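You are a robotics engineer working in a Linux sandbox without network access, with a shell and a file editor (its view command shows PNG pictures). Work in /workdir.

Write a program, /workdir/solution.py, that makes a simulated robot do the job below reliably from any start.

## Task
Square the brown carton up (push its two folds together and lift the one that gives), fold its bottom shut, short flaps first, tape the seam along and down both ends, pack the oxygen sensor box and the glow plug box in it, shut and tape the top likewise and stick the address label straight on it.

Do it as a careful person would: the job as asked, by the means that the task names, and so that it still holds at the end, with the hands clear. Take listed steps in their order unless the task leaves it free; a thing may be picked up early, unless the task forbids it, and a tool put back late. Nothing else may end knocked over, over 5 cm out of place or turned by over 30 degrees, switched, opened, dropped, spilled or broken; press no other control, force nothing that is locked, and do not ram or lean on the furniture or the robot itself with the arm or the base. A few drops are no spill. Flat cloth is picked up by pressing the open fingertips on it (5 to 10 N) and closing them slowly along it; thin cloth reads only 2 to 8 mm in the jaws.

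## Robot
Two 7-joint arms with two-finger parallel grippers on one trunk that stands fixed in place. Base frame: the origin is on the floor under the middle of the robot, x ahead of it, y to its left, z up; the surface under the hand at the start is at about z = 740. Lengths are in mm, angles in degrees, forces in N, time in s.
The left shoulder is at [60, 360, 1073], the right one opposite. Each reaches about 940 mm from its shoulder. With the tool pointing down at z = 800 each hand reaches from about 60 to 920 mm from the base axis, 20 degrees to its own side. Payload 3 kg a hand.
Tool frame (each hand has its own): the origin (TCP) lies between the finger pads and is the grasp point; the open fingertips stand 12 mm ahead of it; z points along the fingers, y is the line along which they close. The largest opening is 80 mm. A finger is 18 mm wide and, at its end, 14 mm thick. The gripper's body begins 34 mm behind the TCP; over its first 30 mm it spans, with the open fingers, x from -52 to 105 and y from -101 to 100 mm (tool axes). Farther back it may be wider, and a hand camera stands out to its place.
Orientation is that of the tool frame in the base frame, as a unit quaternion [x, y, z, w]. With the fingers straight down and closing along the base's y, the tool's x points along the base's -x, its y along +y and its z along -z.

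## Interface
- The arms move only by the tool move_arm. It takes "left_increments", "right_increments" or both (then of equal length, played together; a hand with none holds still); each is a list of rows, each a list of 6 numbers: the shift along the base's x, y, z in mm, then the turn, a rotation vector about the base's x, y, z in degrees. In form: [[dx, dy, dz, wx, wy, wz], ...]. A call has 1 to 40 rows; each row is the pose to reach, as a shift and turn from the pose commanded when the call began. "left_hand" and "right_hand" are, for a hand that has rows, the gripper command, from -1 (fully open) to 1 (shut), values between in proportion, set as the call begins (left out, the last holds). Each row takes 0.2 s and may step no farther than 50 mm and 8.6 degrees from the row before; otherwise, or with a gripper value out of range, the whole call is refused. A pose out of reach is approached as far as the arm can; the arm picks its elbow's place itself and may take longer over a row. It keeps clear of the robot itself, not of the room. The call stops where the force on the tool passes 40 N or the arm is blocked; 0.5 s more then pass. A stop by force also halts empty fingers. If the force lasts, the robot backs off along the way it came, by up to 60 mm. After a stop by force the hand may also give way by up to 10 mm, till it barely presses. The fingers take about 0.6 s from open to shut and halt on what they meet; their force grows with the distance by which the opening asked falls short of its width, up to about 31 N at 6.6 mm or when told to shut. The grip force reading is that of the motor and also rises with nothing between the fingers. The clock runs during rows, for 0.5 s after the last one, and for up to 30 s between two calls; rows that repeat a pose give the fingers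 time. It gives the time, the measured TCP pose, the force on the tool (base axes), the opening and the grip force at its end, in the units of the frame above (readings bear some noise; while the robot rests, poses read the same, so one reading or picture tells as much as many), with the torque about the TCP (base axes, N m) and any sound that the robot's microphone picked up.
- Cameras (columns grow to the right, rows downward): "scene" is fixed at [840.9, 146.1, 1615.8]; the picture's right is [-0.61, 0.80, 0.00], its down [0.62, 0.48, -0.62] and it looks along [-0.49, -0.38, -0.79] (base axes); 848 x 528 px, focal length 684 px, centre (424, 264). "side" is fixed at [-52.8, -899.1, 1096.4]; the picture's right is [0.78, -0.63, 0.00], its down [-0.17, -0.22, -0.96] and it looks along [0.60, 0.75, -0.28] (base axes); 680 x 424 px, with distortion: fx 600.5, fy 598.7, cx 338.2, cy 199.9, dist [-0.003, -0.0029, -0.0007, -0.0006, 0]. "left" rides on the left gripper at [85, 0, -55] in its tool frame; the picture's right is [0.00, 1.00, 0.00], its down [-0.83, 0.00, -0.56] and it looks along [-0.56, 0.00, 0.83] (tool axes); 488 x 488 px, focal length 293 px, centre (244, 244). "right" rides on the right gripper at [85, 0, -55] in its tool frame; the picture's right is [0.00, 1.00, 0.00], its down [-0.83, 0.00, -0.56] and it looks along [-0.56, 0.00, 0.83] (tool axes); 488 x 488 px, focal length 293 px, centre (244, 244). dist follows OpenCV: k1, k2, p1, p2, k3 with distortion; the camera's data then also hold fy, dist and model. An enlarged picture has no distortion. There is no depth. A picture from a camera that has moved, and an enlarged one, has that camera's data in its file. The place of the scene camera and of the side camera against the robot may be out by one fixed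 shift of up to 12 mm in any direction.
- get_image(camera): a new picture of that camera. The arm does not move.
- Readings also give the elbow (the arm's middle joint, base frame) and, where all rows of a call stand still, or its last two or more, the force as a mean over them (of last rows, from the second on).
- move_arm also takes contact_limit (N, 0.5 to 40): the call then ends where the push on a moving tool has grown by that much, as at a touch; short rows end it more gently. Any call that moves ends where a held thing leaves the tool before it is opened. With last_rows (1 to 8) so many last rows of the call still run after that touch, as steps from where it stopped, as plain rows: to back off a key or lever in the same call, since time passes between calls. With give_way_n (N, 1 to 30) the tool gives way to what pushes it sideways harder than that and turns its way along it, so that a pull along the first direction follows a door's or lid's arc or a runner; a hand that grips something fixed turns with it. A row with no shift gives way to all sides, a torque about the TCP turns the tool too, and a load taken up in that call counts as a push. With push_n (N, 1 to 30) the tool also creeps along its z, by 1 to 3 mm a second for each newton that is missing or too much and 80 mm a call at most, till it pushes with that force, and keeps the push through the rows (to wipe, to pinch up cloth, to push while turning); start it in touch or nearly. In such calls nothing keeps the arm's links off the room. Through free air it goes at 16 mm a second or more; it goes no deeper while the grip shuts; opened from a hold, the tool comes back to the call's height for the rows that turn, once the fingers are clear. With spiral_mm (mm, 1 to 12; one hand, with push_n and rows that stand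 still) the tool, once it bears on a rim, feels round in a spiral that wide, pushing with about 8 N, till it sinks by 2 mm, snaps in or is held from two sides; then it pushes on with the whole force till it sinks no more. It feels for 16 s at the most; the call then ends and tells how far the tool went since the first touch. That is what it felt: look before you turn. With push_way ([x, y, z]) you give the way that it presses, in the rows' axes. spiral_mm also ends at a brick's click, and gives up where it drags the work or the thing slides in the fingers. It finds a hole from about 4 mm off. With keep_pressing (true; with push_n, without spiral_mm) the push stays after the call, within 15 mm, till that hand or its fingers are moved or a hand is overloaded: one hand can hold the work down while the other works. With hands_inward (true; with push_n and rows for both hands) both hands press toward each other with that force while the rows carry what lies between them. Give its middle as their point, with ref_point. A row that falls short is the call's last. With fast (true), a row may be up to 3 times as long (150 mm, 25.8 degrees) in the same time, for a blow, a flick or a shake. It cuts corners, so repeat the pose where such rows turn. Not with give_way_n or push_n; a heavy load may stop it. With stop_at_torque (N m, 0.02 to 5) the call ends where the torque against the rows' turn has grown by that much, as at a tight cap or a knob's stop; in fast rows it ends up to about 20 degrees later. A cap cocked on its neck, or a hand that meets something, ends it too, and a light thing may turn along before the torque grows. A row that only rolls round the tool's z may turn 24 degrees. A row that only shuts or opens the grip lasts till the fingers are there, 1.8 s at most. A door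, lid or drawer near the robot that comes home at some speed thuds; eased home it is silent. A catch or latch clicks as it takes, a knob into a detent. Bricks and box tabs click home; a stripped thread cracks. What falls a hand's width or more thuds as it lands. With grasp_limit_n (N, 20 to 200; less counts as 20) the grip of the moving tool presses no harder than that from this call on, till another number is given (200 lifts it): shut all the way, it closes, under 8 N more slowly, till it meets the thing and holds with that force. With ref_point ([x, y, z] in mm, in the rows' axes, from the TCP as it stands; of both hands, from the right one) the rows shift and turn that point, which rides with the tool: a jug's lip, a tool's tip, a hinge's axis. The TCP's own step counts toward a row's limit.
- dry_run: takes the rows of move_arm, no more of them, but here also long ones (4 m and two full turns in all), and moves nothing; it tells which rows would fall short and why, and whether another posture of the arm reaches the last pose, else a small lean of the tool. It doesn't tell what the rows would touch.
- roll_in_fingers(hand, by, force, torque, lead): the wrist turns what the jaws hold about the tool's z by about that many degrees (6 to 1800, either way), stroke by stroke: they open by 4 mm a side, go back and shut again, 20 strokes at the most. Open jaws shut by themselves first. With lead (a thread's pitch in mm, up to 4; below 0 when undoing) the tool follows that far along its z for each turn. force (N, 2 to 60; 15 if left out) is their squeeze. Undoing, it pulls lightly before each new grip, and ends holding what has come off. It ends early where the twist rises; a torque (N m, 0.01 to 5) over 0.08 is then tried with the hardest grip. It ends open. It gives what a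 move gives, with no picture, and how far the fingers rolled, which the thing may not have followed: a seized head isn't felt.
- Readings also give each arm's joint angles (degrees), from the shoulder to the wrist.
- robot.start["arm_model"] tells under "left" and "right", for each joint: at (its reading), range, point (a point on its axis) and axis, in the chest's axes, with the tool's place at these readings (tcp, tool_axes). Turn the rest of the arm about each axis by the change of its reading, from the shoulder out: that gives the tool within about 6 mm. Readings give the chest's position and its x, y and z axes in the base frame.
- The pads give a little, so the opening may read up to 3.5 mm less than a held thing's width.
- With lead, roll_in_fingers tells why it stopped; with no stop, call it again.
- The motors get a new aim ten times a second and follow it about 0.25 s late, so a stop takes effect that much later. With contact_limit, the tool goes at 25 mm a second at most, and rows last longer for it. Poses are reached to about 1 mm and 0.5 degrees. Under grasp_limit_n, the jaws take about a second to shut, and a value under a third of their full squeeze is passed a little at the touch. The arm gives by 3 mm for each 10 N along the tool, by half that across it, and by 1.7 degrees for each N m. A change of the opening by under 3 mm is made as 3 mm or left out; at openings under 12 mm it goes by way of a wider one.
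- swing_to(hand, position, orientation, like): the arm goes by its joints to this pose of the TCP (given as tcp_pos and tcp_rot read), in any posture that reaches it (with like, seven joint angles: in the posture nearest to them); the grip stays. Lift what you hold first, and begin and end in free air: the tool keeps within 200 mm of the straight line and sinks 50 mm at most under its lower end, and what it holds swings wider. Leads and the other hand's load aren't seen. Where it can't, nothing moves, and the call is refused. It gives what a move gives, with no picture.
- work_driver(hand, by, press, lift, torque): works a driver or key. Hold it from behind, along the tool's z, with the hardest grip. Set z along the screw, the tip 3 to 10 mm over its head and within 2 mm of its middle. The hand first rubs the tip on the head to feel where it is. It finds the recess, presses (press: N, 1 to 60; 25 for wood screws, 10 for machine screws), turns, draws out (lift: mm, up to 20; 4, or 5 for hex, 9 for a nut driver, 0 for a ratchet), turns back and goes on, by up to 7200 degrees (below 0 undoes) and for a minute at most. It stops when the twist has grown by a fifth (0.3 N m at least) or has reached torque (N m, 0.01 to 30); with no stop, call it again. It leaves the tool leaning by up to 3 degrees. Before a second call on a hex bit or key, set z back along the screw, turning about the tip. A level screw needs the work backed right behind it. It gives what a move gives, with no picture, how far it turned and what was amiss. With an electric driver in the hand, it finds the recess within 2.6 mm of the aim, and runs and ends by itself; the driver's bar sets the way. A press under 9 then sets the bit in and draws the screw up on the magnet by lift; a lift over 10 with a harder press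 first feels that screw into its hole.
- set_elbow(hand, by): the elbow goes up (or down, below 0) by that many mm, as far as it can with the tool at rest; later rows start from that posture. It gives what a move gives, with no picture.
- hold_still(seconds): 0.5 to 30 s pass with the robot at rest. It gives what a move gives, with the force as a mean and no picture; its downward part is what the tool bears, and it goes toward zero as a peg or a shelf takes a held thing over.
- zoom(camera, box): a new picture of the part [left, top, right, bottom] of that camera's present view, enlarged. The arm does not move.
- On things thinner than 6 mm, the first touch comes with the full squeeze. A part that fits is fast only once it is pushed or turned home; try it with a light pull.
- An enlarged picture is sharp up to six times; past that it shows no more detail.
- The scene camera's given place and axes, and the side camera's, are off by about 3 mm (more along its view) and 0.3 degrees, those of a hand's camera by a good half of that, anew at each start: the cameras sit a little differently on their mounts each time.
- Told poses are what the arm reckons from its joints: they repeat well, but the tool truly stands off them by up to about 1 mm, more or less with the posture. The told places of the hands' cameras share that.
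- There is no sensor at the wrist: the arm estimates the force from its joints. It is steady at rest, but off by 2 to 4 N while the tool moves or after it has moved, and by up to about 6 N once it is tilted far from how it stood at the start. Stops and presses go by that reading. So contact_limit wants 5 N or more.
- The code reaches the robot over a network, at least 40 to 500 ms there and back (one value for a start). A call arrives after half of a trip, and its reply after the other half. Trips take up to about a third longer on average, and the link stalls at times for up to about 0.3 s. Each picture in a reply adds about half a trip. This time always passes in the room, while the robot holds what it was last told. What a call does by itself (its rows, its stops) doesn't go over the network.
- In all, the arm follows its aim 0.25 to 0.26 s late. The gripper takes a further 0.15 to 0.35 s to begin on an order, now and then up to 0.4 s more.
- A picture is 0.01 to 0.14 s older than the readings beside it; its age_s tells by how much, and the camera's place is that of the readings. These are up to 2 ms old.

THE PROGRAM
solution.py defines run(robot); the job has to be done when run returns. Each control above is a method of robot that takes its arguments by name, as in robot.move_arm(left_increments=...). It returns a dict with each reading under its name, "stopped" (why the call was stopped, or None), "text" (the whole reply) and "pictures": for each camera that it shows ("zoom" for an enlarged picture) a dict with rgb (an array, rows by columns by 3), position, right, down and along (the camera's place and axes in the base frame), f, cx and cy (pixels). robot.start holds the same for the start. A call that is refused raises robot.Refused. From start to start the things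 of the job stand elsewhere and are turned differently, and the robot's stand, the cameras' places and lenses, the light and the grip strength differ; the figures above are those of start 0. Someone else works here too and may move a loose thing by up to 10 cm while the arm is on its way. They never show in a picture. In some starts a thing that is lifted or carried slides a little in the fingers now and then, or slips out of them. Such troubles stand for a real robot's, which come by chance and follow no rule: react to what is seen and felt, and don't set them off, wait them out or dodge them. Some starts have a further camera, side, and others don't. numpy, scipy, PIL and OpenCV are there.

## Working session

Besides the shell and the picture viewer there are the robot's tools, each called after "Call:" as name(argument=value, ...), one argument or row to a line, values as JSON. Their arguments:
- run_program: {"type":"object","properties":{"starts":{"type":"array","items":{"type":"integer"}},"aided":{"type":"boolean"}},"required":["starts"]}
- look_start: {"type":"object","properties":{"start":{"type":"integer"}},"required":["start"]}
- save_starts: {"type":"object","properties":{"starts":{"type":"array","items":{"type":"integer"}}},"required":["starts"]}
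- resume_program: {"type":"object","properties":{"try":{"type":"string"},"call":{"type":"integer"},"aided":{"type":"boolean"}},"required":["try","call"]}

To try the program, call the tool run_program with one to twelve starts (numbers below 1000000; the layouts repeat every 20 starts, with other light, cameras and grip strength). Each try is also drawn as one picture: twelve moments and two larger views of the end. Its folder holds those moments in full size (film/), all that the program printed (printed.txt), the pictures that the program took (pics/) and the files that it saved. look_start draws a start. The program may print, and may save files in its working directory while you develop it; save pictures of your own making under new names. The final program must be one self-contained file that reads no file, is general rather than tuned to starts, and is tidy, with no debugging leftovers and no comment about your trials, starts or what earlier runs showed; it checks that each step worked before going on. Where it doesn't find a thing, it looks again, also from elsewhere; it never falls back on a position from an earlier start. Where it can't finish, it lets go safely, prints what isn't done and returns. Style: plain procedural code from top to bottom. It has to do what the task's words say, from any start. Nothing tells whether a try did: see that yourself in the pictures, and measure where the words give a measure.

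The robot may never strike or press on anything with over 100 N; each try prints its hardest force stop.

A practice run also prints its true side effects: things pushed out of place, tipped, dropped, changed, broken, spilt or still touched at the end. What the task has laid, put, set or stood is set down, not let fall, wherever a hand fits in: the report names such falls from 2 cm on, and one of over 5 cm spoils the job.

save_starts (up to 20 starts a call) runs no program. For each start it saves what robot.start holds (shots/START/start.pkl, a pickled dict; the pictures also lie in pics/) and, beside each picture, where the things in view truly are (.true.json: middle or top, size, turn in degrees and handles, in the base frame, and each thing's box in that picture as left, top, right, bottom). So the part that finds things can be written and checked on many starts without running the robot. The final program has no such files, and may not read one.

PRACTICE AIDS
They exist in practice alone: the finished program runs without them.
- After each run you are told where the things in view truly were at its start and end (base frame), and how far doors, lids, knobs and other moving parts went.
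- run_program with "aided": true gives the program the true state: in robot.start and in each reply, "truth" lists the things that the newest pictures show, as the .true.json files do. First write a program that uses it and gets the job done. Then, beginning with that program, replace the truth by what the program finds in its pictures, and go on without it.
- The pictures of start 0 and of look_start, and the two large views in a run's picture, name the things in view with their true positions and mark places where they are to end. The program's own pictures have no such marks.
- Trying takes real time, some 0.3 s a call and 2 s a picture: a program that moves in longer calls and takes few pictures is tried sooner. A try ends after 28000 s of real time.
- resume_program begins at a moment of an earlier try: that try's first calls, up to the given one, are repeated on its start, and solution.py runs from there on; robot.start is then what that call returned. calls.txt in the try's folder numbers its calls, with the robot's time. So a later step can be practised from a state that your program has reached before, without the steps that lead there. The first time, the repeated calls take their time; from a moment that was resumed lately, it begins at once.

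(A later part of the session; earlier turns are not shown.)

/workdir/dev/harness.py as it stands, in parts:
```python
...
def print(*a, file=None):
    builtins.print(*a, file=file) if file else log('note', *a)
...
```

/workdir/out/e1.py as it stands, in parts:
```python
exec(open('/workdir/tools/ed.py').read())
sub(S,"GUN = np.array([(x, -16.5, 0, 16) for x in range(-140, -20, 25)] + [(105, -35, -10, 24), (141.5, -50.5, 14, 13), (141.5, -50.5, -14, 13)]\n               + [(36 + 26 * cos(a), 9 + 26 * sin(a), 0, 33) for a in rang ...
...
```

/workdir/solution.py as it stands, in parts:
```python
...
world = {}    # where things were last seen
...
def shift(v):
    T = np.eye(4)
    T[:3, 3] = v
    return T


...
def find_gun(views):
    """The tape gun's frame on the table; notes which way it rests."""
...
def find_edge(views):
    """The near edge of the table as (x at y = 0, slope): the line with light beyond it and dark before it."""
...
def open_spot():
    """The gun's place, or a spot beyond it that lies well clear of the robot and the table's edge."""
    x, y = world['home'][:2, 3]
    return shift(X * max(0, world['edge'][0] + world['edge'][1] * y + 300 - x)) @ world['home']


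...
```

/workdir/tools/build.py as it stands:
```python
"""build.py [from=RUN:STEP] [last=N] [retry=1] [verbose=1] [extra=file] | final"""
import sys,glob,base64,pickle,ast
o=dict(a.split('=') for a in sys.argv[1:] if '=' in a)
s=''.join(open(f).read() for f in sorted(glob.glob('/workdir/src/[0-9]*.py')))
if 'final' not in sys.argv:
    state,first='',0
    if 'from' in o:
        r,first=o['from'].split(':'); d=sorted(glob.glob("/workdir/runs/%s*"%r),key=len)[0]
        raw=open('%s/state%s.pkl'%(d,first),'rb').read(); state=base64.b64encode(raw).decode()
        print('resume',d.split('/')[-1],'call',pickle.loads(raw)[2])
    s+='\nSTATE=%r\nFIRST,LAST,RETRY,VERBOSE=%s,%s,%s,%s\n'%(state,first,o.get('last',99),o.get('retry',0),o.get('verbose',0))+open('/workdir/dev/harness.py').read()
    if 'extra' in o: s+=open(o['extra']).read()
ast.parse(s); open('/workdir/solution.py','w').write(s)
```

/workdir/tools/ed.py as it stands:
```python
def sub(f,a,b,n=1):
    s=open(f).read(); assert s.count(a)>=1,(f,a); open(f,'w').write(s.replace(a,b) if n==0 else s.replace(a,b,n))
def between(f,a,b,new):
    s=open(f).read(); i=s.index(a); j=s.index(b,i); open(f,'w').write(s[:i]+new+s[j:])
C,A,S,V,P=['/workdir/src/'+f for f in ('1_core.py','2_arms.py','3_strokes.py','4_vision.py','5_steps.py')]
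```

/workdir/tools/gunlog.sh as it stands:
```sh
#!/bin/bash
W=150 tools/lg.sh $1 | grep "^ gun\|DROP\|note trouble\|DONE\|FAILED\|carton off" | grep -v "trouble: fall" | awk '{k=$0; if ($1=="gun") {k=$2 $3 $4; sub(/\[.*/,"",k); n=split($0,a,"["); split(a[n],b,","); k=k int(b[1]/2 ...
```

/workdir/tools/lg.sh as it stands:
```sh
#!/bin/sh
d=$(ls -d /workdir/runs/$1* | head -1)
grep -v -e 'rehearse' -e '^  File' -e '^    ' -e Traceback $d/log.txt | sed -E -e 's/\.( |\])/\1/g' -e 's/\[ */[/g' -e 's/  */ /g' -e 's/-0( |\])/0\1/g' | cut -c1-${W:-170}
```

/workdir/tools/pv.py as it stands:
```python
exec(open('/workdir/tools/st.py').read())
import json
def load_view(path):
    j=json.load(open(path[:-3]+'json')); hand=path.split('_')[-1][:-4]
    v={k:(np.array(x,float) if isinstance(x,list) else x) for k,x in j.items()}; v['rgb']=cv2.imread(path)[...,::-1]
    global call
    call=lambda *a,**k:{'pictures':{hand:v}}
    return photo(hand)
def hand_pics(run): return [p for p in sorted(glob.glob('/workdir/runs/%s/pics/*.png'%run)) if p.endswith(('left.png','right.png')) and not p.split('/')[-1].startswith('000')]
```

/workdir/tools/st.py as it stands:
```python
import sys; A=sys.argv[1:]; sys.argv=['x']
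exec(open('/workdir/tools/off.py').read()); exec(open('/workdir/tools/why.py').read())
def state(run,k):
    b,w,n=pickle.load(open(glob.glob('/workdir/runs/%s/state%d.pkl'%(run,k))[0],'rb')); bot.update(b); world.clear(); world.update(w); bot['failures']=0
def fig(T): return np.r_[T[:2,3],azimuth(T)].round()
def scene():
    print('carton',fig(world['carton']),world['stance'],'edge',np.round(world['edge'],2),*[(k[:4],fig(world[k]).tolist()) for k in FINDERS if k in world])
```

Call:
resume_program(
  try="138_start100",
  call=461,
  aided=true,
)

```text
start 100: the program ran to its end; ended at 1482 s after 154 calls; force stops 0; side effects: none; picture: runs/140_start100/film.png
truly, at the start (base frame, mm): brown carton middle [370.0, -215.0, 742.0], turned -90.0 degrees; oxygen sensor box middle [353.0, -21.0, 760.0], turned 133.0 degrees; brown carton inside top [325.0, -215.0, 828.0], turned -90.0 degrees; glow plug box middle [326.0, 179.0, 757.0], turned -155.0 degrees; address label middle [485.0, 40.0, 815.0], turned -90.0 degrees; label feeder middle [511.0, 40.0, 777.0], turned -90.0 degrees; brown carton back top flap middle [464.0, -385.0, 752.0], turned to 0.0 degrees (shut 90.0, open 0.0); brown carton back wall middle [370.0, -385.0, 752.0], turned to 178.0 degrees (shut 90.0, open 0.0); brown carton right top flap middle [460.0, -420.0, 745.0], turned to -0.0 degrees (shut 90.0, open 0.0); brown carton front top flap middle [464.0, -215.0, 742.0], turned to 0.0 degrees (shut 90.0, open 0.0); brown carton left top flap middle [460.0, -180.0, 749.0], turned to 0.0 degrees (shut 90.0, open 0.0); brown carton right wall middle [370.0, -420.0, 745.0], turned to 2.0 degrees (shut 90.0, open 0.0); brown carton left wall middle [370.0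, -180.0, 749.0], turned to 2.0 degrees (shut 90.0, open 0.0); brown carton back bottom flap middle [276.0, -385.0, 752.0], turned to 0.0 degrees (shut 90.0, open 0.0); leaflet middle [769.0, -300.0, 873.0], turned -90.0 degrees; brown carton right bottom flap middle [280.0, -420.0, 745.0], turned to -0.0 degrees (shut 90.0, open 0.0)
truly, at the end (base frame, mm): brown carton middle [359.0, -144.0, 876.0], turned -136.0 degrees; oxygen sensor box middle [353.0, -21.0, 760.0], turned 133.0 degrees; brown carton inside top [420.0, -206.0, 921.0], turned -136.0 degrees; glow plug box middle [326.0, 179.0, 757.0], turned -155.0 degrees; address label middle [485.0, 40.0, 815.0], turned -90.0 degrees; red tape gun middle [382.0, -638.0, 769.0], turned 11.0 degrees; brown carton left bottom flap middle [475.0, -151.0, 919.0], turned to 96.1 degrees (shut 90.0, open 0.0); brown carton left wall middle [506.0, -121.0, 876.0], turned to 88.9 degrees (shut 90.0, open 0.0); brown carton front bottom flap middle [389.0, -174.0, 927.0], turned to 90.5 degrees (shut 90.0, open 0.0); brown carton right wall middle [332.0, -292.0, 876.0], turned to 88.9 degrees (shut 90.0, open 0.0); brown carton back bottom flap middle [448.0, -239.0, 927.0], turned to 90.5 degrees (shut 90.0, open 0.0); brown carton right bottom flap middle [363.0, -262.0, 918.0], turned to 96.5 degrees (shut 90.0, open 0.0); brown carton right top flap middle [332.0, -292.0, 787.0], turned to 0.0 degrees (shut 90.0, open 0.0); brown carton back wall middle [478.0, -270.0, 876.0], turned to 91.1 degrees (shut 90.0, open 0.0); label feeder middle [511.0, 40.0, 777.0], turned -90.0 degrees
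truly, parts that move: brown carton back top flap turns from 90 (shut) to 0 (open) degrees: 0 at the start, 0 to 1.2 on the way, 1.2 at the end; brown carton back wall turns from 90 (shut) to 0 (open) degrees: 178 at the start, 91.1 to 178 on the way, 91.1 at the end; brown carton right top flap turns from 90 (shut) to 0 (open) degrees: -0 at the start, -0 to -0 on the way, 0 at the end; brown carton front top flap turns from 90 (shut) to 0 (open) degrees: 0 at the start, 0 to 0.3 on the way, 0.3 at the end; brown carton left top flap turns from 90 (shut) to 0 (open) degrees: 0 at the start, 0 to 0 on the way, 0 at the end; brown carton right wall turns from 90 (shut) to 0 (open) degrees: 2 at the start, 2 to 88.9 on the way, 88.9 at the end; brown carton left wall turns from 90 (shut) to 0 (open) degrees: 2 at the start, 2 to 88.9 on the way, 88.9 at the end; brown carton back bottom flap turns from 90 (shut) to 0 (open) degrees: 0 at the start, 0 to 90.5 on the way, 90.5 at the end
DONE
```

```bash
cd /workdir; tools/gunlog.sh 140_; python3 tools/build.py final && cp solution.py final_v20.py && grep -n "open(\|pickle\|imwrite\|truth" solution.py
```

```text
 gun plate down [230.6 -391.1 -55.1] [233.0, -391.0, 769.0] -56.0
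 gun plate down [389.1 -548.8 -56.1] [389.0, -546.0, 769.0] -56.0
 gun plate down [483.2 -637.1 10.8] [482.0, -637.0, 769.0] 11.0
 gun plate down [386.2 -636.9 11.2] [384.0, -637.0, 769.0] 10.0
note DROP 0 0.15
 gun plate down [385.6 -636.7 11.3] [384.0, -637.0, 769.0] 10.0
 gun plate down [520 -612.4 29.6] [519.0, -612.0, 769.0] 29.0
 gun plate down [383.5 -637.3 11.6] [382.0, -638.0, 769.0] 11.0
DONE
```

```bash
cd /workdir && python3 - <<'E'
exec(open('tools/ed.py').read())
sub(P,'''    x, y = world['home'][:2, 3]
    return shift(X * max(0, world['edge'][0] + world['edge'][1] * y + 300 - x)) @ world['home']
''','''    home = world.get('home', world['tape gun'])
    return shift(X * max(0, world['edge'][0] + world['edge'][1] * home[1, 3] + 300 - home[0, 3])) @ home
''')
E
cat > out/gunreg.py <<'E'
exec(open('/workdir/tools/pv.py').read())
out=[]
for d in sorted(glob.glob('/workdir/runs/%s_start*'%A[0])):
    r=d.split('/')[-1]; world.clear(); world['blocks']={}
    views=[load_view(p) for p in hand_pics(r)[:4]]; world['edge']=find_edge(views); p=find_gun(views)
    out.append('%s:%s'%(r[9:],world.get('gun rest') if p is not None else None))
print(out)
E
(python3 out/gunreg.py 127 & python3 out/gunreg.py 129; wait); python3 tools/build.py final && cp solution.py final_v20.py && python3 -c "import solution"
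```

```text
['80:plate down', '81:plate down', '82:plate down', '83:plate down', '84:plate down', '85:plate down', '86:plate down', '87:plate down', '88:plate down', '89:plate down', '93:plate down', '94:plate down']
['100:plate down', '113:plate down', '114:plate down', '134:plate down', '90:plate down', '91:plate down', '92:plate down', '95:plate down', '96:plate down', '97:plate down', '98:plate down', '99:plate down']
```

Call:
run_program(
  starts=[101,102,103,104,105,106,107,108,109,110,111,112],
)

```text
start 101: the program ran to its end; ended at 1428 s after 538 calls; force stops 0; side effects: none; picture: runs/141_start101/film.png
truly, at the start (base frame, mm): brown carton middle [440.0, -226.0, 742.0], turned -86.0 degrees; oxygen sensor box middle [401.0, 20.0, 760.0], turned 117.0 degrees; brown carton inside top [395.0, -229.0, 828.0], turned -86.0 degrees; glow plug box middle [454.0, 201.0, 757.0], turned 45.0 degrees; address label middle [590.0, 38.0, 815.0], turned -65.0 degrees; brown carton back top flap middle [544.0, -390.0, 752.0], turned to 0.0 degrees (shut 90.0, open 0.0); brown carton back wall middle [450.0, -395.0, 752.0], turned to 178.0 degrees (shut 90.0, open 0.0); brown carton right top flap middle [542.0, -425.0, 745.0], turned to -0.0 degrees (shut 90.0, open 0.0); brown carton right wall middle [453.0, -431.0, 745.0], turned to 2.0 degrees (shut 90.0, open 0.0); brown carton front top flap middle [533.0, -220.0, 742.0], turned to 0.0 degrees (shut 90.0, open 0.0); brown carton back bottom flap middle [357.0, -401.0, 752.0], turned to 0.0 degrees (shut 90.0, open 0.0); label feeder middle [613.0, 49.0, 777.0], turned -65.0 degrees; brown carton left top flap middle [527.0, -185.0, 749.0], turned to 0.0 degrees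 (shut 90.0, open 0.0); brown carton right bottom flap middle [363.0, -436.0, 745.0], turned to -0.0 degrees (shut 90.0, open 0.0); brown carton left wall middle [437.0, -191.0, 749.0], turned to 2.0 degrees (shut 90.0, open 0.0); brown carton front bottom flap middle [346.0, -232.0, 742.0], turned to 0.0 degrees (shut 90.0, open 0.0)
truly, at the end (base frame, mm): brown carton middle [521.0, -123.0, 792.0], turned 33.0 degrees; oxygen sensor box middle [576.0, -201.0, 764.0], turned 124.0 degrees; brown carton inside top [568.0, -196.0, 748.0], turned 33.0 degrees; glow plug box middle [574.0, -202.0, 801.0], turned -57.0 degrees; address label middle [592.0, -226.0, 845.0], turned -56.0 degrees
truly, parts that move: brown carton back top flap turns from 90 (shut) to 0 (open) degrees: 0 at the start, -12.2 to 90.6 on the way, 90.5 at the end; brown carton back wall turns from 90 (shut) to 0 (open) degrees: 178 at the start, 45 to 178 on the way, 90.7 at the end; brown carton right top flap turns from 90 (shut) to 0 (open) degrees: -0 at the start, -0.2 to 171.2 on the way, 96 at the end; brown carton right wall turns from 90 (shut) to 0 (open) degrees: 2 at the start, 2 to 135 on the way, 89.3 at the end; brown carton front top flap turns from 90 (shut) to 0 (open) degrees: 0 at the start, -11.9 to 90.6 on the way, 90.5 at the end; brown carton back bottom flap turns from 90 (shut) to 0 (open) degrees: 0 at the start, -12.2 to 90.6 on the way, 90.1 at the end; brown carton left top flap turns from 90 (shut) to 0 (open) degrees: 0 at the start, 0 to 170.6 on the way, 95.8 at the end; brown carton right bottom flap turns from 90 (shut) to 0 (open) degrees: -0 at the start, -0 to 171.3 on the way, 91.6 at the end
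the label lies 1 degrees off straight
the carton is packed, taped and labelled

start 102: the program ran to its end; ended at 1420 s after 535 calls; force stops 0; side effects: none; picture: runs/141_start102/film.png
truly, at the start (base frame, mm): brown carton middle [369.0, -219.0, 742.0], turned -80.0 degrees; oxygen sensor box middle [352.0, -4.0, 760.0], turned 86.0 degrees; brown carton inside top [325.0, -227.0, 828.0], turned -80.0 degrees; glow plug box middle [427.0, 153.0, 757.0], turned -64.0 degrees; address label middle [543.0, -56.0, 815.0], turned -74.0 degrees; label feeder middle [568.0, -49.0, 777.0], turned -74.0 degrees; brown carton back wall middle [397.0, -387.0, 752.0], turned to 178.0 degrees (shut 90.0, open 0.0); brown carton back top flap middle [489.0, -371.0, 752.0], turned to 0.0 degrees (shut 90.0, open 0.0); brown carton right wall middle [403.0, -422.0, 745.0], turned to 2.0 degrees (shut 90.0, open 0.0); brown carton right top flap middle [491.0, -407.0, 745.0], turned to -0.0 degrees (shut 90.0, open 0.0); brown carton front top flap middle [461.0, -204.0, 742.0], turned to 0.0 degrees (shut 90.0, open 0.0); brown carton back bottom flap middle [304.0, -402.0, 752.0], turned to 0.0 degrees (shut 90.0, open 0.0); brown carton left wall middle [363.0, -185.0, 749.0], turned to 2.0 degrees (shut 90.0, open 0.0); brown carton left top flap middle [452.0, -170.0, 749.0], turned to 0.0 degrees (shut 90.0, open 0.0); brown carton right bottom flap middle [314.0, -436.0, 745.0], turned to -0.0 degrees (shut 90.0, open 0.0); brown carton front bottom flap middle [276.0, -235.0, 742.0], turned to 0.0 degrees (shut 90.0, open 0.0)
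truly, at the end (base frame, mm): brown carton middle [458.0, -224.0, 792.0], turned 37.0 degrees; oxygen sensor box middle [517.0, -300.0, 764.0], turned 126.0 degrees; brown carton inside top [509.0, -294.0, 748.0], turned 37.0 degrees; glow plug box middle [503.0, -283.0, 801.0], turned 126.0 degrees; address label middle [529.0, -327.0, 845.0], turned -53.0 degrees; brown carton back top flap middle [537.0, -328.0, 843.0], turned to 90.5 degrees (shut 90.0, open 0.0); brown carton left top flap middle [446.0, -340.0, 834.0], turned to 96.5 degrees (shut 90.0, open 0.0); brown carton front top flap middle [483.0, -259.0, 843.0], turned to 90.6 degrees (shut 90.0, open 0.0); brown carton left wall middle [412.0, -366.0, 792.0], turned to 89.4 degrees (shut 90.0, open 0.0); brown carton back wall middle [562.0, -362.0, 792.0], turned to 90.6 degrees (shut 90.0, open 0.0)
truly, parts that move: brown carton back wall turns from 90 (shut) to 0 (open) degrees: 178 at the start, 45 to 178 on the way, 90.6 at the end; brown carton back top flap turns from 90 (shut) to 0 (open) degrees: 0 at the start, -11.9 to 90.6 on the way, 90.5 at the end; brown carton right wall turns from 90 (shut) to 0 (open) degrees: 2 at the start, 2 to 135 on the way, 89.4 at the end; brown carton right top flap turns from 90 (shut) to 0 (open) degrees: -0 at the start, -0.2 to 172 on the way, 96.6 at the end; brown carton front top flap turns from 90 (shut) to 0 (open) degrees: 0 at the start, -11.9 to 90.6 on the way, 90.6 at the end; brown carton back bottom flap turns from 90 (shut) to 0 (open) degrees: 0 at the start, -11.9 to 90.6 on the way, 90.1 at the end; brown carton left wall turns from 90 (shut) to 0 (open) degrees: 2 at the start, 2 to 135 on the way, 89.4 at the end; brown carton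 left top flap turns from 90 (shut) to 0 (open) degrees: 0 at the start, 0 to 172 on the way, 96.5 at the end
the label lies 1 degrees off straight
the carton is packed, taped and labelled

start 103: the program ran to its end; ended at 1894 s after 731 calls; force stops 0; side effects: none; picture: runs/141_start103/film.png
truly, at the start (base frame, mm): brown carton middle [470.0, -165.0, 742.0], turned -90.0 degrees; oxygen sensor box middle [421.0, 2.0, 760.0], turned 171.0 degrees; brown carton inside top [425.0, -165.0, 828.0], turned -90.0 degrees; glow plug box middle [388.0, 141.0, 757.0], turned 60.0 degrees; address label middle [585.0, 90.0, 815.0], turned -90.0 degrees; brown carton back wall middle [470.0, -335.0, 752.0], turned to 178.0 degrees (shut 90.0, open 0.0); brown carton back bottom flap middle [376.0, -335.0, 752.0], turned to 0.0 degrees (shut 90.0, open 0.0); brown carton right wall middle [470.0, -370.0, 745.0], turned to 2.0 degrees (shut 90.0, open 0.0); brown carton right bottom flap middle [380.0, -370.0, 745.0], turned to -0.0 degrees (shut 90.0, open 0.0); brown carton back top flap middle [564.0, -335.0, 752.0], turned to 0.0 degrees (shut 90.0, open 0.0); brown carton front bottom flap middle [376.0, -165.0, 742.0], turned to 0.0 degrees (shut 90.0, open 0.0); brown carton right top flap middle [560.0, -370.0, 745.0], turned to -0.0 degrees (shut 90.0, open 0.0); brown carton left wall middle [470.0, -130.0, 749.0], turned to 2.0 degrees (shut 90.0, open 0.0); brown carton left bottom flap middle [380.0, -130.0, 749.0], turned to 0.0 degrees (shut 90.0, open 0.0); label feeder middle [611.0, 90.0, 777.0], turned -90.0 degrees; brown carton front top flap middle [564.0, -165.0, 742.0], turned to 0.0 degrees (shut 90.0, open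 0.0)
truly, at the end (base frame, mm): brown carton middle [512.0, -110.0, 792.0], turned 33.0 degrees; oxygen sensor box middle [565.0, -192.0, 764.0], turned 124.0 degrees; brown carton inside top [560.0, -182.0, 748.0], turned 33.0 degrees; glow plug box middle [565.0, -191.0, 801.0], turned -56.0 degrees; address label middle [581.0, -216.0, 845.0], turned -57.0 degrees; red tape gun middle [486.0, -582.0, 769.0], turned 11.0 degrees
truly, parts that move: brown carton back wall turns from 90 (shut) to 0 (open) degrees: 178 at the start, 45 to 178 on the way, 90.4 at the end; brown carton back bottom flap turns from 90 (shut) to 0 (open) degrees: 0 at the start, -11.8 to 90.6 on the way, 90.2 at the end; brown carton right wall turns from 90 (shut) to 0 (open) degrees: 2 at the start, 2 to 135 on the way, 89.6 at the end; brown carton right bottom flap turns from 90 (shut) to 0 (open) degrees: -0 at the start, -0 to 172 on the way, 92.2 at the end; brown carton back top flap turns from 90 (shut) to 0 (open) degrees: 0 at the start, -11.6 to 90.6 on the way, 90.6 at the end; brown carton front bottom flap turns from 90 (shut) to 0 (open) degrees: 0 at the start, -12 to 90.7 on the way, 90.2 at the end; brown carton right top flap turns from 90 (shut) to 0 (open) degrees: -0 at the start, -0.6 to 170.8 on the way, 96.2 at the end; brown carton left wall turns from 90 (shut) to 0 (open) degrees: 2 at the start, 2 to 135 on the way, 89.6 at the end
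trouble: stopped (right hand): the held thing left the tool; the commanded pose is now the measured one
trouble: stopped in row 10 (right hand): the held thing left the tool; the commanded pose is now the measured one
trouble: stopped in row 6 (right hand): the held thing left the tool; the commanded pose is now the measured one
trouble: stopped in row 8 (left hand): the held thing left the tool; the commanded pose is now the measured one
the label lies 1 degrees off straight
the carton is packed, taped and labelled

start 104: the program ran to its end; ended at 1368 s after 511 calls; force stops 0; side effects: none; picture: runs/141_start104/film.png
truly, at the start (base frame, mm): brown carton middle [370.0, -165.0, 742.0], turned -90.0 degrees; oxygen sensor box middle [310.0, 40.0, 760.0], turned -2.0 degrees; brown carton inside top [325.0, -165.0, 828.0], turned -90.0 degrees; glow plug box middle [283.0, 150.0, 757.0], turned -118.0 degrees; address label middle [485.0, 90.0, 815.0], turned -90.0 degrees; brown carton right top flap middle [460.0, -370.0, 745.0], turned to -0.0 degrees (shut 90.0, open 0.0); brown carton back top flap middle [464.0, -335.0, 752.0], turned to 0.0 degrees (shut 90.0, open 0.0); leaflet middle [769.0, -250.0, 873.0], turned -90.0 degrees; red tape gun middle [384.0, -586.0, 769.0], turned 10.0 degrees; brown carton right wall middle [370.0, -370.0, 745.0], turned to 2.0 degrees (shut 90.0, open 0.0); label feeder middle [511.0, 90.0, 777.0], turned -90.0 degrees; brown carton back wall middle [370.0, -335.0, 752.0], turned to 178.0 degrees (shut 90.0, open 0.0); brown carton front top flap middle [464.0, -165.0, 742.0], turned to 0.0 degrees (shut 90.0, open 0.0); brown carton right bottom flap middle [280.0, -370.0, 745.0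], turned to -0.0 degrees (shut 90.0, open 0.0); brown carton back bottom flap middle [276.0, -335.0, 752.0], turned to 0.0 degrees (shut 90.0, open 0.0); brown carton left top flap middle [460.0, -130.0, 749.0], turned to 0.0 degrees (shut 90.0, open 0.0)
truly, at the end (base frame, mm): brown carton middle [459.0, -205.0, 792.0], turned 31.0 degrees; oxygen sensor box middle [508.0, -286.0, 764.0], turned -58.0 degrees; brown carton inside top [504.0, -280.0, 748.0], turned 31.0 degrees; glow plug box middle [500.0, -273.0, 801.0], turned -58.0 degrees; address label middle [525.0, -316.0, 845.0], turned -59.0 degrees; brown carton back top flap middle [525.0, -318.0, 843.0], turned to 90.5 degrees (shut 90.0, open 0.0); brown carton left top flap middle [436.0, -322.0, 834.0], turned to 96.6 degrees (shut 90.0, open 0.0); brown carton back wall middle [547.0, -355.0, 792.0], turned to 89.3 degrees (shut 90.0, open 0.0); red tape gun middle [387.0, -585.0, 769.0], turned 11.0 degrees
truly, parts that move: brown carton right top flap turns from 90 (shut) to 0 (open) degrees: -0 at the start, -0.5 to 171.3 on the way, 96 at the end; brown carton back top flap turns from 90 (shut) to 0 (open) degrees: 0 at the start, -12.2 to 90.6 on the way, 90.5 at the end; brown carton right wall turns from 90 (shut) to 0 (open) degrees: 2 at the start, 2 to 135 on the way, 90.7 at the end; brown carton back wall turns from 90 (shut) to 0 (open) degrees: 178 at the start, 45 to 178 on the way, 89.3 at the end; brown carton front top flap turns from 90 (shut) to 0 (open) degrees: 0 at the start, -12.1 to 90.5 on the way, 90.5 at the end; brown carton right bottom flap turns from 90 (shut) to 0 (open) degrees: -0 at the start, -0 to 172 on the way, 92.4 at the end; brown carton back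 bottom flap turns from 90 (shut) to 0 (open) degrees: 0 at the start, -11.9 to 90.6 on the way, 90.1 at the end; brown carton left top flap turns from 90 (shut) to 0 (open) degrees: 0 at the start, 0 to 172 on the way, 96.6 at the end
the label lies 0 degrees off straight
the carton is packed, taped and labelled

start 105: the program ran to its end; ended at 1414 s after 511 calls; force stops 0; side effects: none; picture: runs/141_start105/film.png
truly, at the start (base frame, mm): brown carton middle [447.0, -182.0, 742.0], turned -97.0 degrees; oxygen sensor box middle [285.0, 34.0, 760.0], turned 179.0 degrees; brown carton inside top [402.0, -176.0, 828.0], turned -97.0 degrees; glow plug box middle [319.0, 108.0, 757.0], turned -166.0 degrees; address label middle [485.0, 40.0, 815.0], turned -90.0 degrees; label feeder middle [511.0, 40.0, 777.0], turned -90.0 degrees; brown carton back top flap middle [519.0, -362.0, 752.0], turned to 0.0 degrees (shut 90.0, open 0.0); brown carton right top flap middle [510.0, -396.0, 745.0], turned to -0.0 degrees (shut 90.0, open 0.0); brown carton back wall middle [425.0, -350.0, 752.0], turned to 178.0 degrees (shut 90.0, open 0.0); brown carton right wall middle [421.0, -385.0, 745.0], turned to 2.0 degrees (shut 90.0, open 0.0); brown carton back bottom flap middle [332.0, -338.0, 752.0], turned to 0.0 degrees (shut 90.0, open 0.0); brown carton right bottom flap middle [332.0, -374.0, 745.0], turned to -0.0 degrees (shut 90.0, open 0.0); leaflet middle [769.0, -300.0, 873.0], turned -90.0 degrees; brown carton left wall middle [451.0, -147.0, 749.0], turned to 2.0 degrees (shut 90.0, open 0.0); brown carton left top flap middle [540.0, -158.0, 749.0], turned to 0.0 degrees (shut 90.0, open 0.0); red tape gun middle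 [384.0, -636.0, 769.0], turned 10.0 degrees
truly, at the end (base frame, mm): brown carton middle [461.0, -206.0, 792.0], turned 30.0 degrees; oxygen sensor box middle [501.0, -274.0, 764.0], turned -60.0 degrees; brown carton inside top [505.0, -281.0, 748.0], turned 30.0 degrees; glow plug box middle [503.0, -278.0, 801.0], turned -59.0 degrees; address label middle [524.0, -319.0, 845.0], turned -58.0 degrees; brown carton back top flap middle [529.0, -317.0, 843.0], turned to 90.5 degrees (shut 90.0, open 0.0); brown carton left top flap middle [438.0, -320.0, 834.0], turned to 97.0 degrees (shut 90.0, open 0.0); brown carton back wall middle [551.0, -355.0, 792.0], turned to 90.9 degrees (shut 90.0, open 0.0)
truly, parts that move: brown carton back top flap turns from 90 (shut) to 0 (open) degrees: 0 at the start, -11.8 to 90.6 on the way, 90.5 at the end; brown carton right top flap turns from 90 (shut) to 0 (open) degrees: -0 at the start, -0.2 to 172 on the way, 96.5 at the end; brown carton back wall turns from 90 (shut) to 0 (open) degrees: 178 at the start, 45 to 178 on the way, 90.9 at the end; brown carton right wall turns from 90 (shut) to 0 (open) degrees: 2 at the start, 2 to 135 on the way, 89.1 at the end; brown carton back bottom flap turns from 90 (shut) to 0 (open) degrees: 0 at the start, -12.1 to 90.6 on the way, 90.1 at the end; brown carton right bottom flap turns from 90 (shut) to 0 (open) degrees: -0 at the start, -0 to 172 on the way, 92.7 at the end; brown carton left wall turns from 90 (shut) to 0 (open) degrees: 2 at the start, 2 to 135 on the way, 89.1 at the end; brown carton left top flap turns from 90 (shut) to 0 (open) degrees: 0 at the start, 0 to 172 on the way, 97 at the end
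the label lies 1 degrees off straight
the carton is packed, taped and labelled

start 106: the program ran to its end; ended at 1537 s after 531 calls; force stops 0; side effects: none; picture: runs/141_start106/film.png
truly, at the start (base frame, mm): brown carton middle [399.0, -164.0, 742.0], turned -76.0 degrees; oxygen sensor box middle [438.0, 59.0, 760.0], turned 5.0 degrees; brown carton inside top [356.0, -175.0, 828.0], turned -76.0 degrees; glow plug box middle [372.0, 191.0, 757.0], turned -42.0 degrees; address label middle [502.0, 220.0, 815.0], turned -104.0 degrees; label feeder middle [527.0, 213.0, 777.0], turned -104.0 degrees; brown carton back top flap middle [531.0, -306.0, 752.0], turned to 0.0 degrees (shut 90.0, open 0.0); brown carton back wall middle [440.0, -329.0, 752.0], turned to 178.0 degrees (shut 90.0, open 0.0); brown carton front top flap middle [490.0, -141.0, 742.0], turned to 0.0 degrees (shut 90.0, open 0.0); brown carton left top flap middle [478.0, -108.0, 749.0], turned to 0.0 degrees (shut 90.0, open 0.0); brown carton right wall middle [449.0, -363.0, 745.0], turned to 2.0 degrees (shut 90.0, open 0.0); brown carton left wall middle [390.0, -130.0, 749.0], turned to 2.0 degrees (shut 90.0, open 0.0); brown carton back bottom flap middle [349.0, -352.0, 752.0], turned to 0.0 degrees (shut 90.0, open 0.0); leaflet middle [780.0, -102.0, 873.0], turned -100.0 degrees; brown carton right bottom flap middle [361.0, -385.0, 745.0], turned to -0.0 degrees (shut 90.0, open 0.0); brown carton front bottom flap middle [308.0, -187.0, 742.0], turned to 0.0 degrees (shut 90.0, open 0.0)
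truly, at the end (base frame, mm): brown carton middle [454.0, -218.0, 792.0], turned 30.0 degrees; oxygen sensor box middle [503.0, -297.0, 764.0], turned 120.0 degrees; brown carton inside top [497.0, -293.0, 748.0], turned 30.0 degrees; glow plug box middle [501.0, -302.0, 801.0], turned 119.0 degrees; address label middle [519.0, -329.0, 845.0], turned -60.0 degrees; brown carton back top flap middle [521.0, -330.0, 843.0], turned to 90.5 degrees (shut 90.0, open 0.0); brown carton left top flap middle [429.0, -331.0, 833.0], turned to 98.2 degrees (shut 90.0, open 0.0); red tape gun middle [465.0, -541.0, 769.0], turned 15.0 degrees; brown carton back wall middle [542.0, -367.0, 792.0], turned to 90.8 degrees (shut 90.0, open 0.0); brown carton front top flap middle [475.0, -255.0, 843.0], turned to 90.6 degrees (shut 90.0, open 0.0)
truly, parts that move: brown carton back top flap turns from 90 (shut) to 0 (open) degrees: 0 at the start, -12 to 90.6 on the way, 90.5 at the end; brown carton back wall turns from 90 (shut) to 0 (open) degrees: 178 at the start, 45 to 178 on the way, 90.8 at the end; brown carton front top flap turns from 90 (shut) to 0 (open) degrees: 0 at the start, -11.8 to 90.7 on the way, 90.6 at the end; brown carton left top flap turns from 90 (shut) to 0 (open) degrees: 0 at the start, 0 to 172 on the way, 98.2 at the end; brown carton right wall turns from 90 (shut) to 0 (open) degrees: 2 at the start, 2 to 135 on the way, 89.2 at the end; brown carton left wall turns from 90 (shut) to 0 (open) degrees: 2 at the start, 2 to 135 on the way, 89.2 at the end; brown carton back bottom flap turns from 90 (shut) to 0 (open) degrees: 0 at the start, -11.9 to 90.6 on the way, 90.1 at the end; brown carton right bottom flap turns from 90 (shut) to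 0 (open) degrees: -0 at the start, -0 to 171.6 on the way, 92.8 at the end
the label lies 1 degrees off straight
the carton is packed, taped and labelled

start 107: the program ran to its end; ended at 1562 s after 600 calls; force stops 0; side effects: none; picture: runs/141_start107/film.png
truly, at the start (base frame, mm): brown carton middle [370.0, -265.0, 742.0], turned -90.0 degrees; oxygen sensor box middle [257.0, 59.0, 760.0], turned 92.0 degrees; brown carton inside top [326.0, -265.0, 828.0], turned -90.0 degrees; glow plug box middle [378.0, 84.0, 757.0], turned 116.0 degrees; address label middle [485.0, -10.0, 815.0], turned -90.0 degrees; label feeder middle [511.0, -10.0, 777.0], turned -90.0 degrees; brown carton back top flap middle [464.0, -435.0, 752.0], turned to 0.0 degrees (shut 90.0, open 0.0); brown carton right top flap middle [460.0, -470.0, 745.0], turned to -0.0 degrees (shut 90.0, open 0.0); brown carton back wall middle [370.0, -435.0, 752.0], turned to 178.0 degrees (shut 90.0, open 0.0); brown carton right wall middle [370.0, -470.0, 745.0], turned to 2.0 degrees (shut 90.0, open 0.0); brown carton back bottom flap middle [276.0, -435.0, 752.0], turned to 0.0 degrees (shut 90.0, open 0.0); brown carton right bottom flap middle [280.0, -470.0, 745.0], turned to -0.0 degrees (shut 90.0, open 0.0); red tape gun middle [384.0, -686.0, 769.0], turned 10.0 degrees; brown carton left top flap middle [460.0, -230.0, 749.0], turned to 0.0 degrees (shut 90.0, open 0.0); brown carton front top flap middle [464.0, -265.0, 742.0], turned to 0.0 degrees (shut 90.0, open 0.0); brown carton left wall middle [370.0, -230.0, 749.0], turned to 2.0 degrees (shut 90.0, open 0.0)
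truly, at the end (base frame, mm): brown carton middle [435.0, -216.0, 792.0], turned 39.0 degrees; oxygen sensor box middle [496.0, -287.0, 764.0], turned 129.0 degrees; brown carton inside top [490.0, -283.0, 748.0], turned 39.0 degrees; glow plug box middle [486.0, -274.0, 801.0], turned -51.0 degrees; address label middle [515.0, -315.0, 845.0], turned -51.0 degrees; brown carton back top flap middle [520.0, -316.0, 843.0], turned to 90.5 degrees (shut 90.0, open 0.0); brown carton left top flap middle [430.0, -332.0, 834.0], turned to 96.9 degrees (shut 90.0, open 0.0); brown carton left wall middle [397.0, -360.0, 792.0], turned to 89.2 degrees (shut 90.0, open 0.0); brown carton back wall middle [547.0, -349.0, 792.0], turned to 90.8 degrees (shut 90.0, open 0.0); brown carton front top flap middle [463.0, -249.0, 843.0], turned to 90.6 degrees (shut 90.0, open 0.0)
truly, parts that move: brown carton back top flap turns from 90 (shut) to 0 (open) degrees: 0 at the start, -12.3 to 90.6 on the way, 90.5 at the end; brown carton right top flap turns from 90 (shut) to 0 (open) degrees: -0 at the start, -0 to 172 on the way, 96.8 at the end; brown carton back wall turns from 90 (shut) to 0 (open) degrees: 178 at the start, 45 to 178 on the way, 90.8 at the end; brown carton right wall turns from 90 (shut) to 0 (open) degrees: 2 at the start, 2 to 135 on the way, 89.2 at the end; brown carton back bottom flap turns from 90 (shut) to 0 (open) degrees: 0 at the start, -12 to 90.6 on the way, 90.1 at the end; brown carton right bottom flap turns from 90 (shut) to 0 (open) degrees: -0 at the start, -0 to 172 on the way, 92.8 at the end; brown carton left top flap turns from 90 (shut) to 0 (open) degrees: 0 at the start, 0 to 172 on the way, 96.9 at the end; brown carton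 front top flap turns from 90 (shut) to 0 (open) degrees: 0 at the start, -12.2 to 90.6 on the way, 90.6 at the end
trouble: the glow plug box is not between the fingers
trouble: stopped in row 8 (right hand): the held thing left the tool; the commanded pose is now the measured one
the label lies 0 degrees off straight
the carton is packed, taped and labelled

start 108: the program ran to its end; ended at 1522 s after 525 calls; force stops 0; side effects: none; picture: runs/141_start108/film.png
truly, at the start (base frame, mm): brown carton middle [475.0, -160.0, 742.0], turned -98.0 degrees; oxygen sensor box middle [307.0, 109.0, 760.0], turned -113.0 degrees; brown carton inside top [431.0, -153.0, 828.0], turned -98.0 degrees; glow plug box middle [407.0, 259.0, 757.0], turned 89.0 degrees; address label middle [488.0, 201.0, 815.0], turned -87.0 degrees; leaflet middle [725.0, -158.0, 873.0], turned -93.0 degrees; brown carton front top flap middle [568.0, -173.0, 742.0], turned to 0.0 degrees (shut 90.0, open 0.0); label feeder middle [513.0, 202.0, 777.0], turned -87.0 degrees; brown carton left top flap middle [569.0, -138.0, 749.0], turned to 0.0 degrees (shut 90.0, open 0.0); brown carton back top flap middle [544.0, -341.0, 752.0], turned to 0.0 degrees (shut 90.0, open 0.0); brown carton left wall middle [480.0, -125.0, 749.0], turned to 2.0 degrees (shut 90.0, open 0.0); brown carton back wall middle [451.0, -328.0, 752.0], turned to 178.0 degrees (shut 90.0, open 0.0); brown carton front bottom flap middle [382.0, -146.0, 742.0], turned to 0.0 degrees (shut 90.0, open 0.0); brown carton left bottom flap middle [391.0, -112.0, 749.0], turned to 0.0 degrees (shut 90.0, open 0.0); brown carton back bottom flap middle [358.0, -314.0, 752.0], turned to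 0.0 degrees (shut 90.0, open 0.0); brown carton right bottom flap middle [357.0, -350.0, 745.0], turned to -0.0 degrees (shut 90.0, open 0.0)
truly, at the end (base frame, mm): brown carton middle [387.0, -169.0, 792.0], turned 57.0 degrees; oxygen sensor box middle [464.0, -220.0, 764.0], turned -33.0 degrees; brown carton inside top [460.0, -216.0, 748.0], turned 57.0 degrees; glow plug box middle [466.0, -224.0, 801.0], turned 146.0 degrees; address label middle [497.0, -241.0, 845.0], turned -33.0 degrees; brown carton left top flap middle [417.0, -283.0, 833.0], turned to 98.2 degrees (shut 90.0, open 0.0); red tape gun middle [390.0, -567.0, 769.0], turned 33.0 degrees
truly, parts that move: brown carton front top flap turns from 90 (shut) to 0 (open) degrees: 0 at the start, -12.2 to 90.7 on the way, 90.7 at the end; brown carton left top flap turns from 90 (shut) to 0 (open) degrees: 0 at the start, 0 to 172 on the way, 98.2 at the end; brown carton back top flap turns from 90 (shut) to 0 (open) degrees: 0 at the start, -12.4 to 90.8 on the way, 90.7 at the end; brown carton left wall turns from 90 (shut) to 0 (open) degrees: 2 at the start, 2 to 135 on the way, 90.1 at the end; brown carton back wall turns from 90 (shut) to 0 (open) degrees: 178 at the start, 45 to 178 on the way, 89.9 at the end; brown carton front bottom flap turns from 90 (shut) to 0 (open) degrees: 0 at the start, -15.7 to 90.7 on the way, 90.2 at the end; brown carton left bottom flap turns from 90 (shut) to 0 (open) degrees: 0 at the start, 0 to 172 on the way, 93.6 at the end; brown carton back bottom flap turns from 90 (shut) to 0 (open) degrees: 0 at the start, -12 to 90.8 on the way, 90.2 at the end
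the label lies 0 degrees off straight
the carton is packed, taped and labelled

start 109: the program ran to its end; ended at 1729 s after 687 calls; force stops 1, the hardest at 40 N; side effects: none; picture: runs/141_start109/film.png
truly, at the start (base frame, mm): brown carton middle [403.0, -171.0, 742.0], turned -69.0 degrees; oxygen sensor box middle [407.0, 31.0, 760.0], turned 18.0 degrees; brown carton inside top [361.0, -188.0, 828.0], turned -69.0 degrees; glow plug box middle [496.0, 181.0, 757.0], turned 22.0 degrees; address label middle [650.0, 31.0, 815.0], turned -98.0 degrees; brown carton back wall middle [465.0, -330.0, 752.0], turned to 178.0 degrees (shut 90.0, open 0.0); brown carton back top flap middle [552.0, -295.0, 752.0], turned to 0.0 degrees (shut 90.0, open 0.0); brown carton right wall middle [478.0, -362.0, 745.0], turned to 2.0 degrees (shut 90.0, open 0.0); brown carton back bottom flap middle [377.0, -364.0, 752.0], turned to 0.0 degrees (shut 90.0, open 0.0); brown carton left wall middle [390.0, -139.0, 749.0], turned to 2.0 degrees (shut 90.0, open 0.0); brown carton front top flap middle [490.0, -137.0, 742.0], turned to 0.0 degrees (shut 90.0, open 0.0); brown carton left top flap middle [474.0, -106.0, 749.0], turned to 0.0 degrees (shut 90.0, open 0.0); brown carton right bottom flap middle [394.0, -395.0, 745.0], turned to -0.0 degrees (shut 90.0, open 0.0); brown carton front bottom flap middle [315.0, -206.0, 742.0], turned to 0.0 degrees (shut 90.0, open 0.0); brown carton left bottom flap middle [306.0, -172.0, 749.0], turned to 0.0 degrees (shut 90.0, open 0.0); red tape gun middle [506.0, -531.0, 769.0], turned 11.0 degrees
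truly, at the end (base frame, mm): brown carton middle [503.0, -121.0, 792.0], turned 32.0 degrees; oxygen sensor box middle [545.0, -187.0, 764.0], turned 122.0 degrees; brown carton inside top [549.0, -194.0, 748.0], turned 32.0 degrees; glow plug box middle [553.0, -199.0, 801.0], turned 122.0 degrees; address label middle [571.0, -229.0, 845.0], turned -57.0 degrees; red tape gun middle [507.0, -529.0, 769.0], turned 12.0 degrees
truly, parts that move: brown carton back wall turns from 90 (shut) to 0 (open) degrees: 178 at the start, 45 to 178 on the way, 91.6 at the end; brown carton back top flap turns from 90 (shut) to 0 (open) degrees: 0 at the start, -12.2 to 90.5 on the way, 90.4 at the end; brown carton right wall turns from 90 (shut) to 0 (open) degrees: 2 at the start, 2 to 135 on the way, 88.4 at the end; brown carton back bottom flap turns from 90 (shut) to 0 (open) degrees: 0 at the start, -11.6 to 90.6 on the way, 90 at the end; brown carton left wall turns from 90 (shut) to 0 (open) degrees: 2 at the start, 2 to 135 on the way, 88.4 at the end; brown carton front top flap turns from 90 (shut) to 0 (open) degrees: 0 at the start, -12 to 90.5 on the way, 90.5 at the end; brown carton left top flap turns from 90 (shut) to 0 (open) degrees: 0 at the start, 0 to 172 on the way, 96.7 at the end; brown carton right bottom flap turns from 90 (shut) to 0 (open) degrees: -0 at the start, -0 to 172 on the way, 93 at the end
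trouble: stopped in row 8 (left hand): the force on the tool passed its limit at 40 N (the readings are from after the stop); the commanded pose is now the measured one
trouble: stopped in row 6 (left hand): the held thing left the tool; the commanded pose is now the measured one
trouble: stopped in row 4 (left hand): the held thing left the tool; the commanded pose is now the measured one
trouble: stopped in row 5 (right hand): the held thing left the tool; the commanded pose is now the measured one
the label lies 0 degrees off straight
the carton is packed, taped and labelled

start 110: the program ran to its end; ended at 1484 s after 559 calls; force stops 0; side effects: none; picture: runs/141_start110/film.png
truly, at the start (base frame, mm): brown carton middle [447.0, -186.0, 742.0], turned -67.0 degrees; oxygen sensor box middle [509.0, 26.0, 760.0], turned -41.0 degrees; brown carton inside top [406.0, -204.0, 828.0], turned -67.0 degrees; glow plug box middle [555.0, 183.0, 757.0], turned -22.0 degrees; address label middle [698.0, -23.0, 815.0], turned -112.0 degrees; brown carton back top flap middle [601.0, -305.0, 752.0], turned to 0.0 degrees (shut 90.0, open 0.0); brown carton back wall middle [515.0, -342.0, 752.0], turned to 178.0 degrees (shut 90.0, open 0.0); brown carton right top flap middle [611.0, -338.0, 745.0], turned to -0.0 degrees (shut 90.0, open 0.0); brown carton right wall middle [529.0, -374.0, 745.0], turned to 2.0 degrees (shut 90.0, open 0.0); brown carton back bottom flap middle [429.0, -379.0, 752.0], turned to 0.0 degrees (shut 90.0, open 0.0); label feeder middle [722.0, -32.0, 777.0], turned -112.0 degrees; brown carton right bottom flap middle [446.0, -410.0, 745.0], turned to -0.0 degrees (shut 90.0, open 0.0); brown carton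 front top flap middle [533.0, -149.0, 742.0], turned to 0.0 degrees (shut 90.0, open 0.0); brown carton left top flap middle [516.0, -118.0, 749.0], turned to 0.0 degrees (shut 90.0, open 0.0); brown carton left wall middle [433.0, -154.0, 749.0], turned to 2.0 degrees (shut 90.0, open 0.0); brown carton front bottom flap middle [361.0, -223.0, 742.0], turned to 0.0 degrees (shut 90.0, open 0.0)
truly, at the end (base frame, mm): brown carton middle [459.0, -211.0, 792.0], turned 37.0 degrees; oxygen sensor box middle [504.0, -275.0, 764.0], turned 128.0 degrees; brown carton inside top [511.0, -281.0, 748.0], turned 37.0 degrees; glow plug box middle [502.0, -275.0, 801.0], turned 126.0 degrees; address label middle [530.0, -314.0, 845.0], turned -53.0 degrees; brown carton left top flap middle [448.0, -328.0, 834.0], turned to 96.5 degrees (shut 90.0, open 0.0); brown carton back top flap middle [537.0, -316.0, 843.0], turned to 90.6 degrees (shut 90.0, open 0.0); brown carton left wall middle [414.0, -354.0, 792.0], turned to 90.0 degrees (shut 90.0, open 0.0)
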